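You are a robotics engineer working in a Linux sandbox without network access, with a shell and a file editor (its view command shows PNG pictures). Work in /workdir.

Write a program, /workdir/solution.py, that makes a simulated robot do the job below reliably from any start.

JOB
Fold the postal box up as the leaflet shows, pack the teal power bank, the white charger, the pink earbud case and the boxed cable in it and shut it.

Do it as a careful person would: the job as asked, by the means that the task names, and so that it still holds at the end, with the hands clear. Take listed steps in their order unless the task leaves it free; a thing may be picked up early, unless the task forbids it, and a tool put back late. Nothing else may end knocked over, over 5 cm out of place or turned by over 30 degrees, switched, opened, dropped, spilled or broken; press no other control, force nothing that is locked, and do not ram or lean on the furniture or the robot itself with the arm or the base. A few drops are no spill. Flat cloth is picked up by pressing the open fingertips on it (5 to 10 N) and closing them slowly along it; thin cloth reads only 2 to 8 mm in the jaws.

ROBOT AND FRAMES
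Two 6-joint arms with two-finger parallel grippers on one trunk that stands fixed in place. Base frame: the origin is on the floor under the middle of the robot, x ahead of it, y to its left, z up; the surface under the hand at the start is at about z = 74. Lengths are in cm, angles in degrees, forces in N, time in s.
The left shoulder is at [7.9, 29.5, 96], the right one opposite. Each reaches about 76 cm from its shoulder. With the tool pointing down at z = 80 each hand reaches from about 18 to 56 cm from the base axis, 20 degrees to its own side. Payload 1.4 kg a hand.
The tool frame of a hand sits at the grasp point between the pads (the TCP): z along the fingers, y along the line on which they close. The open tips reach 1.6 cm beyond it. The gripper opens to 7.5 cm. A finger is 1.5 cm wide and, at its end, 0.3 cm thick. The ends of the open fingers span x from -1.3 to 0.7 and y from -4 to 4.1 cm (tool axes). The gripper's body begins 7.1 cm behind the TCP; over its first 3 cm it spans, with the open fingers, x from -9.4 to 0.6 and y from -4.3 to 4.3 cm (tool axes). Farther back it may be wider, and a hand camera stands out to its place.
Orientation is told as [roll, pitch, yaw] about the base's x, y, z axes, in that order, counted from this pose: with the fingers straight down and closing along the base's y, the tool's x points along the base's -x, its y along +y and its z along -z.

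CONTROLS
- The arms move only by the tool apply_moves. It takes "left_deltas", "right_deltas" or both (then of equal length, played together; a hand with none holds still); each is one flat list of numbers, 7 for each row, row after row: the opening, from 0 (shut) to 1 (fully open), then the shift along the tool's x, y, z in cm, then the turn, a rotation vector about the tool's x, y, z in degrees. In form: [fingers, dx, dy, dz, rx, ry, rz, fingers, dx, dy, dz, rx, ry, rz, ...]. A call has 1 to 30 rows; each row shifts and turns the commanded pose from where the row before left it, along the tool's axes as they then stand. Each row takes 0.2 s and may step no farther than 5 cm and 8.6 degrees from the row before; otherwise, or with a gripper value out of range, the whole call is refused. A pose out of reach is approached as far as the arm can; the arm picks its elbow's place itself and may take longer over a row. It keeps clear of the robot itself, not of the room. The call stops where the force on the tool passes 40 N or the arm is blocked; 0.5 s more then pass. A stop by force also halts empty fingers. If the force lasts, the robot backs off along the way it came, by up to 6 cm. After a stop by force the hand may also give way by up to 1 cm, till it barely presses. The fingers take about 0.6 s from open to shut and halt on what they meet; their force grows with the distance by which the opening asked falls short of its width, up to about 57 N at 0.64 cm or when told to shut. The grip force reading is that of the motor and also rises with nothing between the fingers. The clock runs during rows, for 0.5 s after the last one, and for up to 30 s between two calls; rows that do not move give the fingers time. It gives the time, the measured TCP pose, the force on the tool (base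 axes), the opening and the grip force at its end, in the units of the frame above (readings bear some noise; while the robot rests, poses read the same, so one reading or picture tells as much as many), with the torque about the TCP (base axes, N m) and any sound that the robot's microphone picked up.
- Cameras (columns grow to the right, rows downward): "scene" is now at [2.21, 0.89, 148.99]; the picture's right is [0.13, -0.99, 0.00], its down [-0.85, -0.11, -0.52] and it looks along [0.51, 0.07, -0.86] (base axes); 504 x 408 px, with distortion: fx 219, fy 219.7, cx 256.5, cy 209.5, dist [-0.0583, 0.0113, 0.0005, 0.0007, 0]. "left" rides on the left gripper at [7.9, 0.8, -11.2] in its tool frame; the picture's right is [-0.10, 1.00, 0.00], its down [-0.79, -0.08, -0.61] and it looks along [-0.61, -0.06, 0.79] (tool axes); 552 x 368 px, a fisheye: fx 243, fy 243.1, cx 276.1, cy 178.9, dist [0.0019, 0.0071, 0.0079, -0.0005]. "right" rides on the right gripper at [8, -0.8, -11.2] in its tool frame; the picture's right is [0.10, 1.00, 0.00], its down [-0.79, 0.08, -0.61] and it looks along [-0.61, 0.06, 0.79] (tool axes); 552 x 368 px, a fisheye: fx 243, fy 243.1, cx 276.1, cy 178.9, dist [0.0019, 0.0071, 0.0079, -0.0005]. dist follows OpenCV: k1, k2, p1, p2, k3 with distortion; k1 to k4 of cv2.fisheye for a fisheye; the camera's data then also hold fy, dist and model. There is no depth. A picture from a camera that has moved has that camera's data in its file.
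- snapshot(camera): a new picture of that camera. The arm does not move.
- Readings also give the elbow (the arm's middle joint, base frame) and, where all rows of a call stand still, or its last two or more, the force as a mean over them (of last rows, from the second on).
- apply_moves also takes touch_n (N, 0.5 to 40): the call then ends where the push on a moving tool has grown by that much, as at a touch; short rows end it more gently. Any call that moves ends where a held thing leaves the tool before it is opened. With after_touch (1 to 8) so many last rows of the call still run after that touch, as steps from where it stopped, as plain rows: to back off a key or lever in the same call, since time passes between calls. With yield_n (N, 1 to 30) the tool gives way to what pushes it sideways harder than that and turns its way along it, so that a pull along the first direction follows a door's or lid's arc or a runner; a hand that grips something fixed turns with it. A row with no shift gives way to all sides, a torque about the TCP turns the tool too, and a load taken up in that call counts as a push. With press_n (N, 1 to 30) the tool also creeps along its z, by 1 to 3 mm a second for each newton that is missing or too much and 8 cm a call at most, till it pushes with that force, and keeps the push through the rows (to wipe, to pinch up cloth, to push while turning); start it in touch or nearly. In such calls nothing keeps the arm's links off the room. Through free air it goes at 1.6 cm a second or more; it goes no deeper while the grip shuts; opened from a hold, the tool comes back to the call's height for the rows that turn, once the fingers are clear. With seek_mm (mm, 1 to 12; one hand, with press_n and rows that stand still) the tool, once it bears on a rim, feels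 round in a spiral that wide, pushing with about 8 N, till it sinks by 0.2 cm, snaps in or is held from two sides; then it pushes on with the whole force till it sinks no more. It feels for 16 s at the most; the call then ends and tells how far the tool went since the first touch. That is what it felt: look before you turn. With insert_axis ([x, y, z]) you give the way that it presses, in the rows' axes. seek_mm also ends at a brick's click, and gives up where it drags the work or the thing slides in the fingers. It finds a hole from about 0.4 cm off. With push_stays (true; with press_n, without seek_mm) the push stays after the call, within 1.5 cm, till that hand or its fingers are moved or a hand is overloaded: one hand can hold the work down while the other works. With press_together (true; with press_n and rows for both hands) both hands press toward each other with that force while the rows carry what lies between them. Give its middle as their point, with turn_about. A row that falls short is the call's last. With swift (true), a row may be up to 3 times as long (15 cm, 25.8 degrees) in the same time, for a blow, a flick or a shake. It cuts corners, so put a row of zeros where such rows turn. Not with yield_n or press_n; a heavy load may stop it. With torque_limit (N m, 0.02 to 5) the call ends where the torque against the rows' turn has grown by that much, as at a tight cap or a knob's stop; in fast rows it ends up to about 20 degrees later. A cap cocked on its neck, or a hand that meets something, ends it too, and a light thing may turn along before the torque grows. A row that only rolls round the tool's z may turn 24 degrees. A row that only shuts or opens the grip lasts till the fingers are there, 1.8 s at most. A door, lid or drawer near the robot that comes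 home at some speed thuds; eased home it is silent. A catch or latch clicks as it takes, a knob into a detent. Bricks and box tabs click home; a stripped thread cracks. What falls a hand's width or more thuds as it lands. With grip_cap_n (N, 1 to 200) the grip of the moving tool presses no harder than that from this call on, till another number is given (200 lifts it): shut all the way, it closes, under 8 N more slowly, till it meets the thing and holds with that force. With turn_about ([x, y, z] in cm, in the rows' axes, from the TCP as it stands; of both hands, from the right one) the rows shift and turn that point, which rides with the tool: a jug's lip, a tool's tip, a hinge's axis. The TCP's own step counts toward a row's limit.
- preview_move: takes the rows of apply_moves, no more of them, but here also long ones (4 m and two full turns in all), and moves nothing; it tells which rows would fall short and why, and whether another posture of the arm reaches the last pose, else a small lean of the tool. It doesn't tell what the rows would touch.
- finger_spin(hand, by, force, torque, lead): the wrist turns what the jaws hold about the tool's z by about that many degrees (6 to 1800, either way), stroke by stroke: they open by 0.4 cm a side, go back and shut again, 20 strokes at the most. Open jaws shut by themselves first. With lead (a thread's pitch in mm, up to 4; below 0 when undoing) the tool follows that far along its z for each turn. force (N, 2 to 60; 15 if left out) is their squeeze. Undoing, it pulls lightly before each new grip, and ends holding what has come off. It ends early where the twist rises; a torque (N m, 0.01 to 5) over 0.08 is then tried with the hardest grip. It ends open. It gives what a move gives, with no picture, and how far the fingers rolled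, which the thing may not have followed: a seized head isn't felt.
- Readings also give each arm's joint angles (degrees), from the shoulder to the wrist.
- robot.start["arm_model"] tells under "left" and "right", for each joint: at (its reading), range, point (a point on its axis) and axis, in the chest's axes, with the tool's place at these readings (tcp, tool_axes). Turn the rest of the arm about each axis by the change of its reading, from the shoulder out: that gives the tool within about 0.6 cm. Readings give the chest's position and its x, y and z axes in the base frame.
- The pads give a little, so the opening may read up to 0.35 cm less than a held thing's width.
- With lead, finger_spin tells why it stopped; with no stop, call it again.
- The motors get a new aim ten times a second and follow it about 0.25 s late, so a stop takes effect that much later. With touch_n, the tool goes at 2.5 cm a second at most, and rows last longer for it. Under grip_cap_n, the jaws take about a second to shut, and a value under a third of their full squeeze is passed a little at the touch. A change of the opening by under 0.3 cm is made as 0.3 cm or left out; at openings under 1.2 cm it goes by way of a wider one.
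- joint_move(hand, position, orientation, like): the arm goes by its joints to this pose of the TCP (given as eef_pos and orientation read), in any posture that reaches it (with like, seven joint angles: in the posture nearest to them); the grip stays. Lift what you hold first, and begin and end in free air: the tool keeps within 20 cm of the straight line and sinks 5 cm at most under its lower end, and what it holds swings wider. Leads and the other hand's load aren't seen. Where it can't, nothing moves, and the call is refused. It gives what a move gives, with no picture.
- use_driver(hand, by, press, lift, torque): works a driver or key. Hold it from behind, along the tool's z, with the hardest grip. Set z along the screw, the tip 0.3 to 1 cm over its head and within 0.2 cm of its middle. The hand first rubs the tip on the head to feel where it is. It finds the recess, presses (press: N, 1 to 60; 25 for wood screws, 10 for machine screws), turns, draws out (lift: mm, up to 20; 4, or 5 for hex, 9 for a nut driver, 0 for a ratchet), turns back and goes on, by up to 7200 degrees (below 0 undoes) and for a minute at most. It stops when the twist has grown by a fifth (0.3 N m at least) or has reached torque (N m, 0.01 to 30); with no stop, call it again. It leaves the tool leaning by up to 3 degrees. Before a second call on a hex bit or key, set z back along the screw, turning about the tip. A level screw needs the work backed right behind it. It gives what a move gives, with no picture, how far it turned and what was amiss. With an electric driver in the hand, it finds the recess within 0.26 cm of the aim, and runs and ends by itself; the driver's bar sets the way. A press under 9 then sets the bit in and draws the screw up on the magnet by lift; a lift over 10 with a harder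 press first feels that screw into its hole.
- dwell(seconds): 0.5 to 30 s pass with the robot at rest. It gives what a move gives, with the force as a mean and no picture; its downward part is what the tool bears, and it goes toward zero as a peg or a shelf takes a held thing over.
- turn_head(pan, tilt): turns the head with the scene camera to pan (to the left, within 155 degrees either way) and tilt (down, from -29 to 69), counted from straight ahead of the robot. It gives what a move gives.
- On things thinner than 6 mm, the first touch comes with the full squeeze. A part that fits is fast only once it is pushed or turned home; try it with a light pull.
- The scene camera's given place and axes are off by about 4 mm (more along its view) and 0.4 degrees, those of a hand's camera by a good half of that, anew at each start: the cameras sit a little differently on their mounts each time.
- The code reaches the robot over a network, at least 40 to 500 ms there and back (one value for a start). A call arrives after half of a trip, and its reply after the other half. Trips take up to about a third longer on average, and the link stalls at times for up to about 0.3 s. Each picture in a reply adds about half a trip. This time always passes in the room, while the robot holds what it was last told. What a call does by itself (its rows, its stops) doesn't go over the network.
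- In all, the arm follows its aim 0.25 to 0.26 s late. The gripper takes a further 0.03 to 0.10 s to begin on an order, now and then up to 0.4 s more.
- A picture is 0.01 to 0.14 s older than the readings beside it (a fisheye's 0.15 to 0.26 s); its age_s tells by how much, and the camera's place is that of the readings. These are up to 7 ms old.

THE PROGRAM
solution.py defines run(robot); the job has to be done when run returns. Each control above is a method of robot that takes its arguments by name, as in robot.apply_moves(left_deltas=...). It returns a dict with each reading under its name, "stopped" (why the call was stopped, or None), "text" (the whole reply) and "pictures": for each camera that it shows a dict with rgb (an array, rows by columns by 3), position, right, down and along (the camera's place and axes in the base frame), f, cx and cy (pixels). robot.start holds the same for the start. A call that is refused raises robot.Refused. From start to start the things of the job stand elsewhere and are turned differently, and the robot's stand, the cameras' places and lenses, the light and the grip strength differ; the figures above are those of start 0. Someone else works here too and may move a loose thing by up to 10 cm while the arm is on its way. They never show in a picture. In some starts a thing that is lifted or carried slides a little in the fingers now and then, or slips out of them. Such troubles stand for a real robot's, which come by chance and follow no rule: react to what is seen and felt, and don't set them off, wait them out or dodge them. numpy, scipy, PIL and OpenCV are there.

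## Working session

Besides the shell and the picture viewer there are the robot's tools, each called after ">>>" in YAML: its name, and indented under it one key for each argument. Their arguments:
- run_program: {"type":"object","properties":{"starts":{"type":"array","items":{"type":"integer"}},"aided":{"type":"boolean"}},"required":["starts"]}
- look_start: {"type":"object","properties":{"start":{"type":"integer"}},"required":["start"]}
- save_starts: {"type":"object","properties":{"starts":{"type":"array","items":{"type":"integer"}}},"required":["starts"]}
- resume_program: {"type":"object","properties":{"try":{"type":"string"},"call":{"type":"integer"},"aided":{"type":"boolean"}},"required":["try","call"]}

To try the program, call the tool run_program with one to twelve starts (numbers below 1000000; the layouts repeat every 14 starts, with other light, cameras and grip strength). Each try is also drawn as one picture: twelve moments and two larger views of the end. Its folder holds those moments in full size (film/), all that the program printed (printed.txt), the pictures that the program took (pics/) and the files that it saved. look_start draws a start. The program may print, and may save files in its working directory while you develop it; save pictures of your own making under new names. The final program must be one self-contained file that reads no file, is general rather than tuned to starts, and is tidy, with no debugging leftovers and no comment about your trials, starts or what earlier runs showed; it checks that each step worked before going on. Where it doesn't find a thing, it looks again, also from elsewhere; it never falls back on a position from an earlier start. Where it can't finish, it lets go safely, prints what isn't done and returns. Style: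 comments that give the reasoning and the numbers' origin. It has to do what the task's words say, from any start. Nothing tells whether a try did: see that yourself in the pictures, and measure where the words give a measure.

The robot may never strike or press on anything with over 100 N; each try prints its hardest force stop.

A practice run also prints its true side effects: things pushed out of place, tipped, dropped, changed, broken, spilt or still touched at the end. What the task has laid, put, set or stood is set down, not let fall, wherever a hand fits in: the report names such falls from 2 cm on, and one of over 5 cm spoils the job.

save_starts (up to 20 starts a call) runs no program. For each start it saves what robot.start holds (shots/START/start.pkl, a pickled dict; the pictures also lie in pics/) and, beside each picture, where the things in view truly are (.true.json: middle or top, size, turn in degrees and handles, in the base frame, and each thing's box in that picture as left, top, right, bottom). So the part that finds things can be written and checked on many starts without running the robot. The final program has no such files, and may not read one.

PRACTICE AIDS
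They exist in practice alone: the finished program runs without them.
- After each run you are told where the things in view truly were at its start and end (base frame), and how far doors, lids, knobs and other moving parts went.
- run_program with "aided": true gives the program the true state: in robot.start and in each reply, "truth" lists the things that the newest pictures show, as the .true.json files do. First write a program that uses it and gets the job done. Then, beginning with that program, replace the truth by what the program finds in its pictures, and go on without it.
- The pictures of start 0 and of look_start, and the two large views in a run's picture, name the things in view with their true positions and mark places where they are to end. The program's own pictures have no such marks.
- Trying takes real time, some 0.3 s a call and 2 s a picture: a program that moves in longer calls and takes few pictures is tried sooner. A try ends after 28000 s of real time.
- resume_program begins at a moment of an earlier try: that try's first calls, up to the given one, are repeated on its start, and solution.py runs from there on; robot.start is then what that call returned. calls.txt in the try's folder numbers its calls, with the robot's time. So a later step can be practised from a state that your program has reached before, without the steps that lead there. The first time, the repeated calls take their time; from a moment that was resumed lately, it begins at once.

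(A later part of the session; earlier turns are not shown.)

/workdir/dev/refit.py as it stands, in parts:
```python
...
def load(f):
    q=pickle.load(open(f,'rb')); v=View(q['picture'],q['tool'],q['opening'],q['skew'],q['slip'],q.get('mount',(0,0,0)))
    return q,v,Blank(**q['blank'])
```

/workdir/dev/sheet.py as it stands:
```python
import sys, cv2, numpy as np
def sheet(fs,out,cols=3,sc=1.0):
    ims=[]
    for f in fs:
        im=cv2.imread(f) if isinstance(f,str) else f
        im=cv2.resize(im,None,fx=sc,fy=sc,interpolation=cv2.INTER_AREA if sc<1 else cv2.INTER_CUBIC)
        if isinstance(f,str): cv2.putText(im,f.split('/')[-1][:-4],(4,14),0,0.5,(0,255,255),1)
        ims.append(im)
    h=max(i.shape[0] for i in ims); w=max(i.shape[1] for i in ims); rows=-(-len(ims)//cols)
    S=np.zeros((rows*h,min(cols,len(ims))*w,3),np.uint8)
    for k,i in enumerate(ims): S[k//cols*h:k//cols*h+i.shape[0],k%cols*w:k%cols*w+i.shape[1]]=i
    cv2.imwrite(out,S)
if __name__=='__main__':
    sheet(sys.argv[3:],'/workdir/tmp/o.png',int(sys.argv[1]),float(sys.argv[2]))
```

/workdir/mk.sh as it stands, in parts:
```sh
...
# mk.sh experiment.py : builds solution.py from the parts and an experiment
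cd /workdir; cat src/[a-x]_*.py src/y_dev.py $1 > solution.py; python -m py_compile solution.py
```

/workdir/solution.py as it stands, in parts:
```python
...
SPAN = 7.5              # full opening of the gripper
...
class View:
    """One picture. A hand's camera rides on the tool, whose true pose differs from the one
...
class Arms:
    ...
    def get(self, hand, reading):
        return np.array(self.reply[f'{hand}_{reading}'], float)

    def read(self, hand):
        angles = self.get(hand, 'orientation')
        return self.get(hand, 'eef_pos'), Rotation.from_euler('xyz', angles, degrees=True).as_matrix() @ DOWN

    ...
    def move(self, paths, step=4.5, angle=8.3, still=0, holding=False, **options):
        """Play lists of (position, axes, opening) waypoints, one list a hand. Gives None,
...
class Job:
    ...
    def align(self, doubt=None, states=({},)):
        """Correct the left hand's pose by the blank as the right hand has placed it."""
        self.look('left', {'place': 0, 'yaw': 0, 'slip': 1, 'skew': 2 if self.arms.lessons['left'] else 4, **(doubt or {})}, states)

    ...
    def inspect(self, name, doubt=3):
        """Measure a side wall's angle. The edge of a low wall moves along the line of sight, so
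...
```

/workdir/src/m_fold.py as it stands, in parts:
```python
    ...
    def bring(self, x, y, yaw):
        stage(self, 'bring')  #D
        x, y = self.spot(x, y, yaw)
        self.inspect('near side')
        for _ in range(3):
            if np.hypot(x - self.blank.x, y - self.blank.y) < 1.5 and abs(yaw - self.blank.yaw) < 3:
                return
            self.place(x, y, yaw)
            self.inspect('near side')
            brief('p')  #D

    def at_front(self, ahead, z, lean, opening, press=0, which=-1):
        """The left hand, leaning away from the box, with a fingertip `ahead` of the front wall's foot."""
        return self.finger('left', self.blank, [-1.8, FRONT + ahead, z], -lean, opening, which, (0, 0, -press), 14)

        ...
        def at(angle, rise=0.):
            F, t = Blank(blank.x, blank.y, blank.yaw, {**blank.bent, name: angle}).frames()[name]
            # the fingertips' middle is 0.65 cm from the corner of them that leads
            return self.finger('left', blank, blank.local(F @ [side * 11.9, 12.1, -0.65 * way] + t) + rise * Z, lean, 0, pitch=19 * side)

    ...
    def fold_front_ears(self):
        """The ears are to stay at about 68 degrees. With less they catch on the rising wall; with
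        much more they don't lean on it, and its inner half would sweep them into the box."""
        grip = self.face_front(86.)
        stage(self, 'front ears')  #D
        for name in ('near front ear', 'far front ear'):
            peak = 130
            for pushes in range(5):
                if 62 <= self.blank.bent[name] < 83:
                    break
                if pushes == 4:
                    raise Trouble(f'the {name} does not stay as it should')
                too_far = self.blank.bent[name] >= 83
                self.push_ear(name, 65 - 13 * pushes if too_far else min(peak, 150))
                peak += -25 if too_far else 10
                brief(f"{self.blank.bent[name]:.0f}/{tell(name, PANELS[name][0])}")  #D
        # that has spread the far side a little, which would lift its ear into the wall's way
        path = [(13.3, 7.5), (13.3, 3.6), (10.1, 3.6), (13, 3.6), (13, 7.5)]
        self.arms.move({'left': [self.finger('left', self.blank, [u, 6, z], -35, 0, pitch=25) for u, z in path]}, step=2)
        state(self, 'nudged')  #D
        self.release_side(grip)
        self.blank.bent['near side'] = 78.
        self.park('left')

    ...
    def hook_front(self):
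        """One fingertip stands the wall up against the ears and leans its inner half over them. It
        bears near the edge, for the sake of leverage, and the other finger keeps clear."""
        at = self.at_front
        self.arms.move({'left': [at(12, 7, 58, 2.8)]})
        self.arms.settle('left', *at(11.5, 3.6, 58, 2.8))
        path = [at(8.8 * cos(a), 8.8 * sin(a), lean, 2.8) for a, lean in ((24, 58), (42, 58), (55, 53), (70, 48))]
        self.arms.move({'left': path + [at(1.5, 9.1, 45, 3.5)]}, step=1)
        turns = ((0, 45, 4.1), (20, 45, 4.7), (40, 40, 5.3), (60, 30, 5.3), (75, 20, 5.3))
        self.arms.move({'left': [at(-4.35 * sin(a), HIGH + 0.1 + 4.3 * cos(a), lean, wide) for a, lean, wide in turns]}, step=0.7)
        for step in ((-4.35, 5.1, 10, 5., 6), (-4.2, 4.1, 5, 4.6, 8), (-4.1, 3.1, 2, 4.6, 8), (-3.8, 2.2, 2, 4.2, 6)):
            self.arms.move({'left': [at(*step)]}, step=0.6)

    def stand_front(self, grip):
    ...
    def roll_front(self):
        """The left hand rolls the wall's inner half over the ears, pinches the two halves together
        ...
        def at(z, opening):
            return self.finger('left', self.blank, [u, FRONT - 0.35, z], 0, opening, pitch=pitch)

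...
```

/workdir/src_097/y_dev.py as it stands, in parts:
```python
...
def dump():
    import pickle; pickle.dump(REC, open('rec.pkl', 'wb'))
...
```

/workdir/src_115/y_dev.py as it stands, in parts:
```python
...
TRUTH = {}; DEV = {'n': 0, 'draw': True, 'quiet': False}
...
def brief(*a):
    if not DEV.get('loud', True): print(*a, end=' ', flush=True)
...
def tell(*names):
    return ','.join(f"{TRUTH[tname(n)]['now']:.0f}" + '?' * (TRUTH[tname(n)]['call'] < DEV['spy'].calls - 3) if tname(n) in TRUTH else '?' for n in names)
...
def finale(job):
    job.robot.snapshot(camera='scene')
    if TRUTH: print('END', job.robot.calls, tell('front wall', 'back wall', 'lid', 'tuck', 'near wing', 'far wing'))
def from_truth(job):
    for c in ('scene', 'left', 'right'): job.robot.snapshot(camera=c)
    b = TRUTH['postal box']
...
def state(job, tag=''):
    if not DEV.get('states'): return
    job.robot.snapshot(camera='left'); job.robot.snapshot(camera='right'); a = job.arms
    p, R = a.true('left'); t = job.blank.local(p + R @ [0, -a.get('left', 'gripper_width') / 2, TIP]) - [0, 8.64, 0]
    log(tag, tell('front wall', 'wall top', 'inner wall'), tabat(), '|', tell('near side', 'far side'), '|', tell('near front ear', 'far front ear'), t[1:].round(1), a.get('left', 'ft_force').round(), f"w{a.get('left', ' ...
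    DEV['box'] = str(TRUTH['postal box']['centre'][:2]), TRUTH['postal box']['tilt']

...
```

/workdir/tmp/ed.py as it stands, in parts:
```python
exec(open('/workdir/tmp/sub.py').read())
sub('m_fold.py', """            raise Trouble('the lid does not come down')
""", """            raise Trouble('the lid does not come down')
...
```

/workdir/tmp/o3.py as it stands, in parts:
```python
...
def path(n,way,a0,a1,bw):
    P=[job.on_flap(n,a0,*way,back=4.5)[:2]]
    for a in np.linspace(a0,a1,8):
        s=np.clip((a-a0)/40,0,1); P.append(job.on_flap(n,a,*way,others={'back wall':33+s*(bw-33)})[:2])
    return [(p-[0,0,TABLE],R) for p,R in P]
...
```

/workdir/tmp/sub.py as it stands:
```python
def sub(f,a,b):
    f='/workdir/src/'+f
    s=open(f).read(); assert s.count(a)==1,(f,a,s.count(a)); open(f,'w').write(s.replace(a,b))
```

```bash
cd /workdir; sed -n 1,98p src/k_job.py; ls dev tmp | tr '\n' ' ' | cut -c1-1500; grep -n "class Fit" -A75 src/b_see.py | cut -d- -f2- | head -130
```

```text
# ---------------------------------------------------------------- the job

class Job:
    def __init__(self, robot):
        self.arms, self.blank, self.edge, self.tray = Arms(robot), None, None, None
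        # while the left hand has the box: how it took it, its pose in the box's frame, and where it has put the box
        self.taken, self.grip, self.held = None, None, None
        self.states = [{}]      # those in which the creases may be found if the step in hand is broken off
        self.shapes = {}        # of the things, as they were last seen to lie
        self.robot = robot  #D

    # ------------------------------------------------------------ looking

    def survey(self):
        """With the hands out of the way, find the blank, the table's edge and the tray. The scene
        camera, good to 0.4 degrees and 0.6 cm, then tells the right hand how far off it reads."""
        self.park('left', 'right')
        guess = self.blank or Blank(43, -13, 0)     # the middle of the arms' reach; the search covers the table
        for pan in (None, -15, 8):
            if pan is not None:
                self.arms.robot.turn_head(pan=pan, tilt=58)
            view = self.arms.view('scene')
            fit = best_fit(view, guess, {**self.doubts(8), 'place': 6, 'yaw': 12, 'skew': 0, 'slip': 0}, self.states)
            seen('scene', fit.view, fit, fit.guess, {})  #D
            if fit.share > 0.5:
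                break
        else:
            raise Trouble('the box is not to be seen')
        self.blank, self.tray = fit.blank, tray_outline(view)
        self.edge = self.edge or table_edge(view, self.blank)
        self.hover('far side', inward=8)
        self.look('right', {'place': 0.6, 'yaw': 0.5, 'skew': 1.5 if self.arms.lessons['right'] else 4})

    def doubts(self, creases=2):
        """How far the blank may have changed unseen since the last look."""
        bent = self.blank.bent if self.blank else {}
        doubt = {name: creases for name in bent if bent[name] > 12}
        if 'back wall' in doubt:
            doubt.update({'back wall': creases + 3, 'lid': creases + 1})    # these sag and swing
        return {**doubt, 'place': 0.8, 'yaw': 2, 'tilt': 2} if self.held else doubt

    def look(self, hand, doubt=None, states=({},)):
        """Place the blank afresh, as a hand's own camera sees it; if need be, from higher up."""
        self.arms.recall(hand)
        at, doubt = self.held or self.blank, {**self.doubts(), **(doubt or {})}
        for higher in (0, 3):
            if higher:
                self.arms.shift(hand, higher * Z, step=1.5)
            fit = best_fit(self.arms.view(hand), Blank(at.x, at.y, at.yaw, self.blank.bent, at.tilt), doubt, states)
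            seen(hand, fit.view, fit, fit.guess, doubt)  #D
            if fit.share > 0.5:
                break
        else:
            raise Trouble('the box does not look as it should')
        self.blank = fit.blank
        self.arms.learn(hand, fit.view)
        return fit.view

    def align(self, doubt=None, states=({},)):
        """Correct the left hand's pose by the blank as the right hand has placed it."""
        self.look('left', {'place': 0, 'yaw': 0, 'slip': 1, 'skew': 2 if self.arms.lessons['left'] else 4, **(doubt or {})}, states)

    def hover(self, name, inward, ahead=0.):
        """Bring the right hand over the card inside of a side wall."""
        out, (crease, side) = np.array([*PANELS[name][2], 0.]), SIDES[name]
        R = self.blank.axes() @ straddle(out, side, 0)
        spot = self.blank.world(np.array([*crease, 2]) - out * inward + ahead * Y)
        self.arms.travel('right', *self.arms.raised('right', spot, R, self.clearance()), SPAN, self.clearance())

    def inspect(self, name, doubt=3):
        """Measure a side wall's angle. The edge of a low wall moves along the line of sight, so
        that gets a second look, from where its front ear's tip shows between the fingers."""
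        self.hover(name, 6)
        self.look('right', {name: doubt})
        if doubt > 7 and self.blank.bent[name] < 58:
            self.hover(name, -2.5, 4)
            self.look('right', {name: 11})

    def clearance(self):
        """The height over the table at which fingertips pass over all of the card."""
        return max(7., self.blank.rims()[0][:, 2].max() - TABLE + 2) if self.blank else 7.

    def park(self, *hands):
        """Put hands aside, where they hide nothing and the lid can't meet them."""
        for hand in hands:
            self.arms.travel(hand, np.array([24., 1.4 * SHOULDER[hand][1], 96.]), DOWN, SPAN, self.clearance())

    def spot(self, x, y, yaw):
        """The place nearest to a wanted one where the box's floor is on the table and the
        card keeps 2 cm from the tray."""
        blank = Blank(max(x, self.edge + 7), y, yaw, self.blank.bent)
        while distance.cdist(blank.rims()[0][:, :2], self.tray).min() < 2:
            blank = Blank(blank.x, blank.y - 0.5, yaw, blank.bent)
        return blank.x, blank.y

    # ------------------------------------------------------------ the side walls

dev: body.py cam.py crop.py data.py dims.py e_front.py e_preview.py e_twohand.py ear.py kin.py l_sweep.py lay.py lib0.py lib1.py lib2.py mock.py off.py reach1.py rect.py refit.py rv.py selfc.pkl selfc.py sheet.py showi.py stiff.py tsee.py tv.py  tmp: a.py a.txt all0.png all1.png b.txt c.py d_old.py d_old2.py detail.txt e.py ear.py ed.py ed1.py ed2.py ed3.py ed4.py ed5.py full.py items.pkl l1.png l2.png m.png m2.txt o.png o.py o1.png o2.py o3.py p.py pw.py r.py s.png s084.png s087.png s0_left.png s0_right.png s0_scene.png sub.py sw.py t.py t1.py t10.py t11.py t2.py t3.py t4.py t5.py t6.py t7.py t7b.py t8.py t9.py ti.py tv2.py u1.py u2.py u3.py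 u4.py u5.py u6.py u7.py u8.py u9.py var0.py var1.py w1.py w2.py w3.py w4.py w5.py z.py 
325:class Fit:
    """The blank as one picture shows it. `doubt` says how far each number of the `guess` may
    be off: 'place' (cm), 'yaw', 'tilt', the hand's 'skew' (degrees) and 'slip' (cm), and
    the creases by their names. All of these are searched and fitted together."""

    def __init__(self, view, guess, doubt):
        doubt = {'place': 1.5, 'yaw': 3, 'tilt': 0, 'skew': 1.5, 'slip': 0.3, **doubt}
        view = copy.copy(view)      # the fit corrects its pose
        self.view, self.guess, self.names = view, guess, [name for name in PANELS if doubt.get(name)]
        self.start = np.array([0, 0, guess.yaw, guess.tilt, *view.skew, *view.slip, *(guess.bent[n] for n in self.names)])
        self.spread = np.array([doubt[k] for k in ['place'] * 2 + ['yaw', 'tilt'] + ['skew'] * 3 + ['slip'] * 3 + self.names], float)
        shape = np.array(view.card.shape[::-1]) // COARSE
        self.votes = cv2.resize(view.clear * (2 * view.card - 1), shape, interpolation=cv2.INTER_AREA)
        self.apart = ndimage.distance_transform_edt((view.card < 0.5) & (view.clear > 0.4))
        unknown, tries = np.flatnonzero(self.spread[10:] > 7), []
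        small = [self.names[k] for k in unknown if self.names[k].endswith(('wing', 'ear'))]
        # right fits match 0.75 to 0.9 of their marks; the worse the best so far, the wider the search
        for seed, (width, enough) in enumerate(((0, 1), (1.2, 0.8), (1.7, 0.76), (2.4, 0.68), (4, 0.62), (6, 0))):
            z = search(self.overlap, width * (self.spread > 0), seed) if width else np.zeros(len(self.start))
            z = self.refine(z, (9, 5), small)
            if width and self.spread[1] > 0.5:
                z = self.scan(z, 1, 0.35)       # the silhouette says least along the box
            for k in unknown:
                z = self.scan(z, 10 + k, 3.5)
            z = self.refine(z, (6, 4, 3))
            on, of = Marks(view, self.apply(z)).agreement()
            tries.append((1.4 * on - 0.4 * of + self.overlap(z[None])[0], on / max(of, 15), z))
            self.score, self.share, z = max(tries, key=lambda one: one[0])
            if self.share > enough:
                break
        self.blank = self.apply(z)

    def apply(self, z):
        """Set the view, and give the blank, that are `z` doubts away from the guess."""
        x = self.start + z * self.spread
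        self.view.skew, self.view.slip = x[..., 4:7], x[..., 7:10]
        place = [self.guess.x, self.guess.y] + x[..., :2] @ about(Z, self.guess.yaw)[:2, :2].T
        return Blank(*place.T, x.T[2], {**self.guess.bent, **dict(zip(self.names, x.T[10:]))}, x.T[3])

    def overlap(self, zs):
        """How well guesses explain the picture's card: by the area they cover and, as a sheet
        seen edge-on has none, by how close their rims keep to it."""
        uvs = self.view.project(self.apply(zs).rims()[0])
        area = np.array([self.votes[silhouette(uv, self.votes.shape, COARSE) > 0].sum() for uv in uvs])
        stray = np.minimum(sample(self.apart, uvs[:, ~DOUBLE], 0), 12).sum(axis=1)
        return area / 6 - stray / 40 - 3 * np.log(1 + zs**2 / 2).sum(axis=1)

    def scan(self, z, k, stride):
        """Try one number at all values that its doubt allows: a flap that was just worked on, at any angle."""
        most = 3.3 if self.spread[k] < 15 else 9
        values = np.arange(-most, most, stride / self.spread[k])
        values = values[abs(self.start[k] + values * self.spread[k] - 55) < 68]
        zs = np.tile(z, (1 + len(values), 1))
        zs[1:, k] = values
        edges = np.array([Marks(self.view, self.apply(trial)).agreement() for trial in zs]) @ [1.4, -0.4]
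        return zs[np.argmax(edges + self.overlap(zs))]

    def refine(self, z, reaches, but=()):
        """Pull the marks, `but` those of some flaps, onto the picture's edges."""
        for reach in reaches:
            marks = Marks(self.view, self.apply(z))
            miss, sure = marks.match(reach)
            sure = np.nan_to_num(sure) * ~np.isin(OWNER[marks.index], but)
            moves = marks.offsets(self.apply(z + 0.02 * np.eye(len(z) + 1, len(z))))
            J, step = (moves[:-1] - moves[-1]).T / 0.02, 0 * z
            for scale in np.array([0.6, 0.4, 0.3, 0.3, 0.3]) * reach + 0.6:
                # neighbours err alike, so a mark counts as if it were good to 1.5 pixels only
                weight = marks.weight * sure / (1 + ((miss - J @ step) / scale)**2)**2 / 1.5**2
                prior = 1 / (1 + (z + step)**2 / 4)
                normal = J.T @ (J * weight[:, None]) + np.diag(prior)
                step = np.linalg.solve(normal, J.T @ (weight * miss) - prior * z)
            z = z + step
        return z


def best_fit(view, guess, doubt, states):
```

```bash
cd /workdir; head -5 runs/115_start78/calls.txt | cut -c1-250; ls runs/115_start78/pics | head -8; ls runs/115_start78/pics | grep left.png | tr '\n' ' ' | cut -c1-600; cat runs/115_start78/printed.txt; cat tmp/w5.py; grep -n "far front ear" runs/111_start4[2-9]/detail.txt | head -20 | cut -c1-200
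```

```text
1 1.8 s apply_moves
2 4.0 s apply_moves
3 5.0 s dwell
4 5.1 s snapshot
5 9.3 s apply_moves
000_left.json
000_left.png
000_right.json
000_right.png
000_scene.json
000_scene.png
005_scene.json
005_scene.png
000_left.png 403_left.png 411_left.png 417_left.png 423_left.png 438_left.png 449_left.png 482_left.png 502_left.png 515_left.png 526_left.png 546_left.png 570_left.png 590_left.png 624_left.png 634_left.png 
Setback: the front wall has stayed down
Setback: the front wall does not lock
Setback: the front wall has stayed down
Not done: the front wall is not locked; the back ears are not turned in; the back wall is not raised; the lid's flaps are not folded; the things are not all packed; the lid is not shut
import glob,sys,os,json
from PIL import Image,ImageDraw
rows=[]
for s in sys.argv[1:]:
    fs=sorted(glob.glob(f'runs/115_start{s}/pics/*_left.png'),key=lambda f:int(os.path.basename(f).split('_')[0]))[1:]
    print(s,[(int(os.path.basename(f).split('_')[0])) for f in fs][:14])
    rows.append(fs[:8])
W,H=414,276
im=Image.new('RGB',(4*W,2*H*len(rows)))
for r,fs in enumerate(rows):
    for i,f in enumerate(fs):
        p=Image.open(f).convert('RGB').resize((W,H)); ImageDraw.Draw(p).text((3,3),f[14:16]+' '+os.path.basename(f),fill='yellow')
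        im.paste(p,((i%4)*W,(2*r+i//4)*H))
im.save('tmp/o.png')
runs/111_start42/detail.txt:53:  v32 l c406 0.90 at 40.0,-14.2,1 err[-0.3 -0.6 -0.1] [ 1.1 -1.  -1.8] [-0.5 -0.5 -0.3] far side 75/68 far front ear 76/59
runs/111_start42/detail.txt:56:  v33 r c415 0.88 at 40.6,-14.0,1 err[ 0.3 -0.4 -0.3] [ 1.3 -3.6 -2.8] [-0.   0.   0.2] far front ear 76/59
runs/111_start42/detail.txt:57:  v34 l c422 0.86 at 40.6,-14.0,1 err[-0.3 -0.5 -0.3] [ 1.2 -1.  -2.1] [-0.2 -0.3 -0.2] far front ear 76/59
runs/111_start42/detail.txt:61:  v35 l c436 0.78 at 40.6,-14.0,1 err[-0.4 -0.3  0.7] [ 1.  -1.5 -0.6] [-0.9 -0.3 -0.4] front wall 36/37 near front ear 70/87 far front ear 76/59
runs/111_start44/detail.txt:49:  v30 l c386 0.88 at 39.8,-14.3,1 err[-0.2  0.3  1.1] [ 0.3 -5.2 -1.2] [-0.9 -0.3  0.3] far front ear 76/64
runs/111_start44/detail.txt:52:  v31 r c395 0.88 at 39.8,-14.2,0 err[-0.2  0.4  0.1] [-1.6 -1.8 -1.2] [-0.   0.1  0.4] far front ear 76/64
runs/111_start44/detail.txt:53:  v32 l c402 0.88 at 39.8,-14.2,0 err[-0.1  0.3  0.1] [ 0.4 -5.3 -1.7] [-0.5 -0.1  0.4] far front ear 76/64
runs/111_start44/detail.txt:57:  v33 l c417 0.73 at 39.8,-14.2,0 err[-0.1  0.5  1.1] [ 0.5 -6.1 -0.1] [-1.3 -0.2  0.1] front wall 41/40 near front ear 70/87 far side 79/68 far front ear 75/64
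runs/111_start45/detail.txt:45:  v27 l c371 0.90 at 39.8,-14.3,1 err[-0.1  0.2  0.3] [2.7 0.1 1.6] [ 0.1  0.3 -0.6] far side 76/68 far front ear 73/64
runs/111_start45/detail.txt:48:  v28 r c380 0.88 at 40.0,-14.0,1 err[0.1 0.5 0.2] [-1.6 -0.  -2.4] [-0.  -0.1  0.3] far front ear 73/64
runs/111_start45/detail.txt:49:  v29 l c387 0.86 at 40.0,-14.0,1 err[0.4 0.5 0.2] [2.8 0.2 1.6] [ 0.6  0.6 -0.5] far front ear 73/64
runs/111_start45/detail.txt:53:  v30 l c401 0.71 at 40.0,-14.0,1 err[0.2 0.4 0.2] [2.5 0.2 2.3] [ 0.1  0.4 -0.7] front wall 39/39 near front ear 69/87 far side 76/67 far front ear 73/64
runs/111_start46/detail.txt:59:  v36 l c495 0.90 at 40.0,-14.3,0 err[0.1 0.7 0.4] [ 0.3 -0.3  2.1] [-0.2  0.6  0.1] far front ear 78/63
runs/111_start46/detail.txt:62:  v37 r c504 0.90 at 39.8,-14.4,0 err[-0.1  0.6  0.2] [-0.1  2.8 -0. ] [0. 0. 0.] far front ear 78/63
runs/111_start46/detail.txt:63:  v38 l c511 0.86 at 39.8,-14.4,0 err[-0.1  0.5  0.2] [ 0.3 -0.5  1.9] [-0.2  0.5  0.2] far front ear 77/63
runs/111_start46/detail.txt:67:  v39 l c525 0.85 at 39.8,-14.4,0 err[-0.1  0.8  0.2] [ 0.2 -0.5  2.6] [-0.6  0.9  0. ] front wall 36/38 near front ear 69/85 far front ear 77/63
runs/111_start47/detail.txt:78:  v48 l c580 0.93 at 40.3,-14.4,0 err[-0.5  0.3  1.5] [-1.6 -3.  -3. ] [-1.6  0.4  0.4] far front ear 60/60
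runs/111_start47/detail.txt:80:  v49 l c589 0.90 at 40.3,-14.4,0 err[-0.5  0.3  1.5] [-1.6 -3.  -3.1] [-1.6  0.3  0.5] far front ear 77/70
runs/111_start47/detail.txt:83:  v50 r c598 0.90 at 40.8,-14.3,-0 err[0.  0.4 0.8] [-0.8 -1.  -0.3] [0.1 0.1 0.3] far front ear 77/70
runs/111_start47/detail.txt:84:  v51 l c605 0.89 at 40.8,-14.3,-0 err[-0.4  0.4  0.8] [-1.7 -3.1 -3.6] [-1.1  0.6  0.5] far front ear 76/70
```

```bash
cd /workdir; cat dev/refit.py | head -40; nproc; cat > tmp/w6.py <<'EOF'
import glob,pickle,sys,numpy as np,cv2
from multiprocessing import Pool
sys.path.insert(0,'/workdir')
import importlib.util
spec=importlib.util.spec_from_file_location('sol','/workdir/runs/115_start66/solution.py'); S=importlib.util.module_from_spec(spec); spec.loader.exec_module(S)
import inspect
print(inspect.getsource(S.View.__init__))
fs=[]
for f in sorted(glob.glob('/workdir/runs/11[01]_start*/v*.pkl')):
    d=pickle.load(open(f,'rb'))
    if 'push_ear' in d['who'] and d['doubt'].get('far front ear',0)>7: fs.append(f)
print(len(fs)); pickle.dump(fs,open('/workdir/tmp/farear.pkl','wb'))
EOF
python tmp/w6.py
```

```text
import sys,pickle,glob; sys.path.insert(0,'/workdir/dev')
for f in('a_geom','b_see','y_dev'): exec(open(f'/workdir/src/{f}.py').read())
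from sheet import sheet
def load(f):
    q=pickle.load(open(f,'rb')); v=View(q['picture'],q['tool'],q['opening'],q['skew'],q['slip'],q.get('mount',(0,0,0)))
    return q,v,Blank(**q['blank'])
2
    def __init__(self, picture, tints, limbs=(), tool=None, opening=SPAN, skew=(0, 0, 0), slip=(0, 0, 0), mount=(0, 0, 0)):
        self.picture, self.tool, self.opening = picture, tool, opening
        self.skew, self.slip, self.mount = (np.array(v, float) for v in (skew, slip, mount))
        self.rgb = np.asarray(picture['rgb'], np.float32)
        log = np.log(cv2.GaussianBlur(self.rgb, (0, 0), 0.9) + 2)
        self.light, self.open = log.mean(axis=2), self.open_pixels()
        # log(red / green) and log(green / blue) ignore shadows
        red, yellow = log[..., 0] - log[..., 1], log[..., 1] - log[..., 2]
        uv = self.project(grid(np.arange(33, 57), np.arange(-36, 37), TABLE))
        spots = np.array([sample(image, uv, 0) for image in (red, yellow, self.light, self.open)]).reshape(4, -1).T
        spots = spots[(spots[:, 2] > 4) & (spots[:, 3] > 0), :2]
        # Under any colour cast lit card lies 0.14 and 0.16 from the table, and shaded card up to
        # thrice as far the same way. So the table is the common colour that has such a partner.
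        pale = spots[spots.sum(axis=1) < 0.33]
        alike, partners = distance.cdist(pale, pale) < 0.04, distance.cdist(pale + [0.14, 0.16], spots) < 0.05
        support = np.minimum(alike.sum(axis=1), 3 * partners.sum(axis=1))
        if support.max(initial=0) > 70:
            tints.append(np.median(pale[alike[support.argmax()]], axis=0))
        tint = np.median(tints, axis=0) if tints else (0.04, 0.135)
        self.red, self.yellow = red - tint[0], yellow - tint[1]
        astray = abs(self.yellow - 1.25 * self.red)
        self.card = (np.clip((self.red + self.yellow - 0.04) / 0.22, 0, 1) * np.clip(3 - 10 * astray, 0, 1)
                     * np.clip(3 * (self.light - np.log(12)), 0, 1))
        # fine detail, which is strongest on the card's corrugated edges
        self.busy = cv2.GaussianBlur(abs(self.light - cv2.GaussianBlur(self.light, (0, 0), 2)), (0, 0), 1.5)
        # within 7 cm of an arm, only card and table can be trusted to be what they seem
        self.armless = np.ones_like(self.open)
        for point in limbs:
            size = picture['f'] * 7 / np.linalg.norm(point - self.camera()[0])
            cv2.circle(self.armless, np.int32(self.project(point[None])[0].clip(-2000, 2000)), int(size), 0, -1)
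        table = (abs(self.red) < 0.06) & (abs(self.yellow) < 0.07) & (self.light > np.log(40))
        self.clear = np.maximum(np.maximum(self.card, table), self.armless * (astray < 0.3)) * self.open

18
```

```bash
cd /workdir; python - <<'EOF'
from PIL import Image,ImageDraw
import glob,os
rows=[('78',[411,417,423]),('68',None),('67',None),('66',None)]
im=Image.new('RGB',(552*3,368*4))
for r,(s,c) in enumerate(rows):
    fs=sorted(glob.glob(f'runs/115_start{s}/pics/*_left.png'),key=lambda f:int(os.path.basename(f).split('_')[0]))[1:]
    ns=[int(os.path.basename(f).split('_')[0]) for f in fs]; print(s,ns[:9])
    k=[i for i in range(len(ns)-1) if ns[i+1]-ns[i]>10][0]
    for i,f in enumerate([fs[k],fs[k+1],fs[k+2]]):
        p=Image.open(f).convert('RGB'); ImageDraw.Draw(p).text((3,3),s+' '+os.path.basename(f),fill='yellow'); im.paste(p,(552*i,368*r))
im.save('tmp/o.png')
EOF
```

```text
78 [403, 411, 417, 423, 438, 449, 482, 502, 515]
68 [382, 388, 396, 411, 422, 467, 482, 522, 546]
67 [438, 445, 451, 457, 464, 479, 489, 536, 560]
66 [395, 403, 410, 416, 431, 442, 479, 485, 524]
```

View /workdir/tmp/o.png

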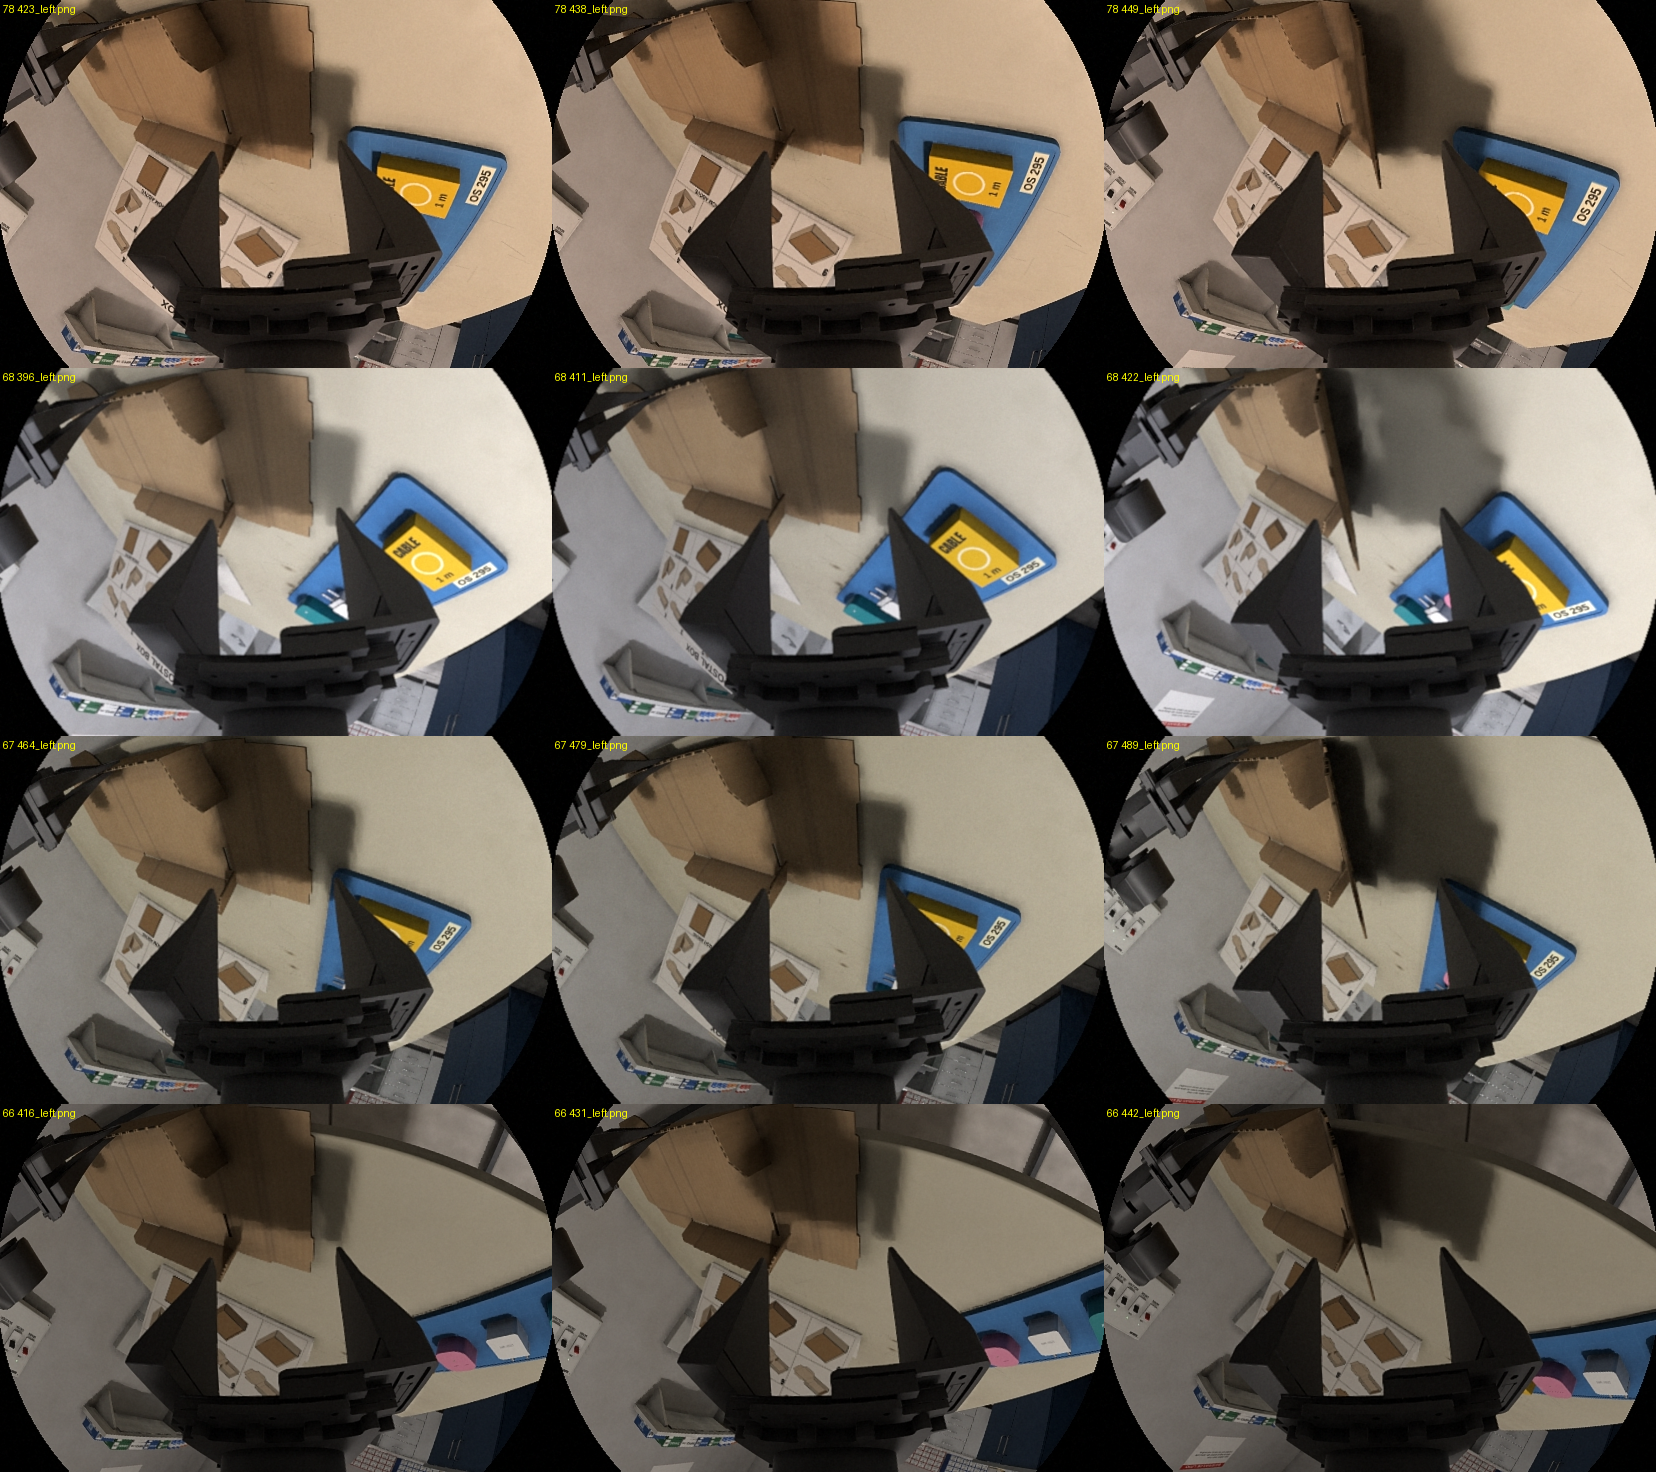

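```bash
cd /workdir; python - <<'EOF'
exec(open('/workdir/tmp/sub.py').read())
sub('m_fold.py', """        for step in ((-4.35, 5.1, 10, 5., 6), (-4.2, 4.1, 5, 4.6, 8), (-4.1, 3.1, 2, 4.6, 8), (-3.8, 2.2, 2, 4.2, 6)):
            self.arms.move({'left': [at(*step)]}, step=0.6)
""", """        # The far ear's tip may stick to the inner half, ride inward with it and prop it up, which
        # takes 30 N instead of 5. Relieved of the load, the ear springs back toward the wall.
        for spare_tries in (3, 2, 1, 0):
            for step in ((-4.35, 5.1, 10, 5., 6), (-4.2, 4.1, 5, 4.6, 8), (-4.1, 3.1, 2, 4.6, 8), (-3.8, 2.2, 2, 4.2, 6)):
                self.arms.move({'left': [at(*step)]}, step=0.6)
                if step[1] > 2.5: state(self, f'z{step[1]}')  #D
                if spare_tries and self.arms.get('left', 'ft_force')[2] > 15:
                    break
            else:
                return
            brief('JAM')  #D
            self.arms.move({'left': [at(-4.2, 5.3, 10, 5.), at(-3.65, 6.7, 22, 5.3)]}, step=0.7, still=2)
            state(self, 'eased')  #D
""")
sub('m_fold.py', """            peak = 130
""", """            peak = 130
            if 'far' in name: peak = DEV.get('farpeak', 130)  #D
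""")
sub('m_fold.py', """        # that has spread the far side a little""", """        if DEV.get('earview'): earview(self)  #D
        # that has spread the far side a little""")
sub('m_fold.py', """        for _ in range(3):
            self.roll_front()
""", """        for _ in range(3):
            if _ >= DEV.get('rolls', 3): break  #D
            self.roll_front()
""")
open('src/y_dev.py','a').write('''
def earview(job):
    keep = dict(job.blank.bent)
    job.arms.move({'left': [job.at_front(0, 10, 12, SPAN)]})
    job.blank.bent['far front ear'] = 65.
    job.align({'far front ear': 15, 'far side': 5}); brief(f"view {job.blank.bent['far front ear']:.0f},{job.blank.bent['far side']:.0f}/{tell('far front ear', 'far side')}")
    job.blank.bent.update(keep)
''')
EOF
cat > tmp/e.py <<'EOF'
OPTIONS = dict(loud=False, steps=False, maxstops=12, maxcalls=800, lids=False, states=True, maxsetbacks=1, last='fold_front', farpeak=144, earview=True, rolls=1)
EOF
cp solution.py tmp/final115.py; ./mk.sh tmp/e.py; timeout 100 env M=2 python dev/mock.py 23 11 2>&1 | tail -12 | cut -c1-220
```

```text
79/? 79/? p 72/?,? 72/?,? JAM JAM JAM clicks 8 90/?,?,? 53/? 88/? 53/? 88/? 35,7/?,? 84/? 84/? 84/? 84/? 53/? boxe in pink in whit in teal hook teal in ajar 7/?,?,? ajar 0/?,?,? calls 279 time 567
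The box is folded, packed and shut.
```

```bash
cd /workdir; python - <<'EOF'
exec(open('/workdir/tmp/sub.py').read())
sub('y_dev.py', """    if TRUTH: print('END', job.robot.calls, tell('front wall', 'back wall', 'lid', 'tuck', 'near wing', 'far wing'))
""", """    if TRUTH: print('END', job.robot.calls, tell('front wall', 'back wall', 'lid', 'tuck', 'near wing', 'far wing'))
    if DEV.get('last'): raise RuntimeError('partial practice build: stops here on purpose')
""")
EOF
./mk.sh tmp/e.py; python -c "import ast;ast.parse(open('solution.py').read())"
```

```text
(no output)
```

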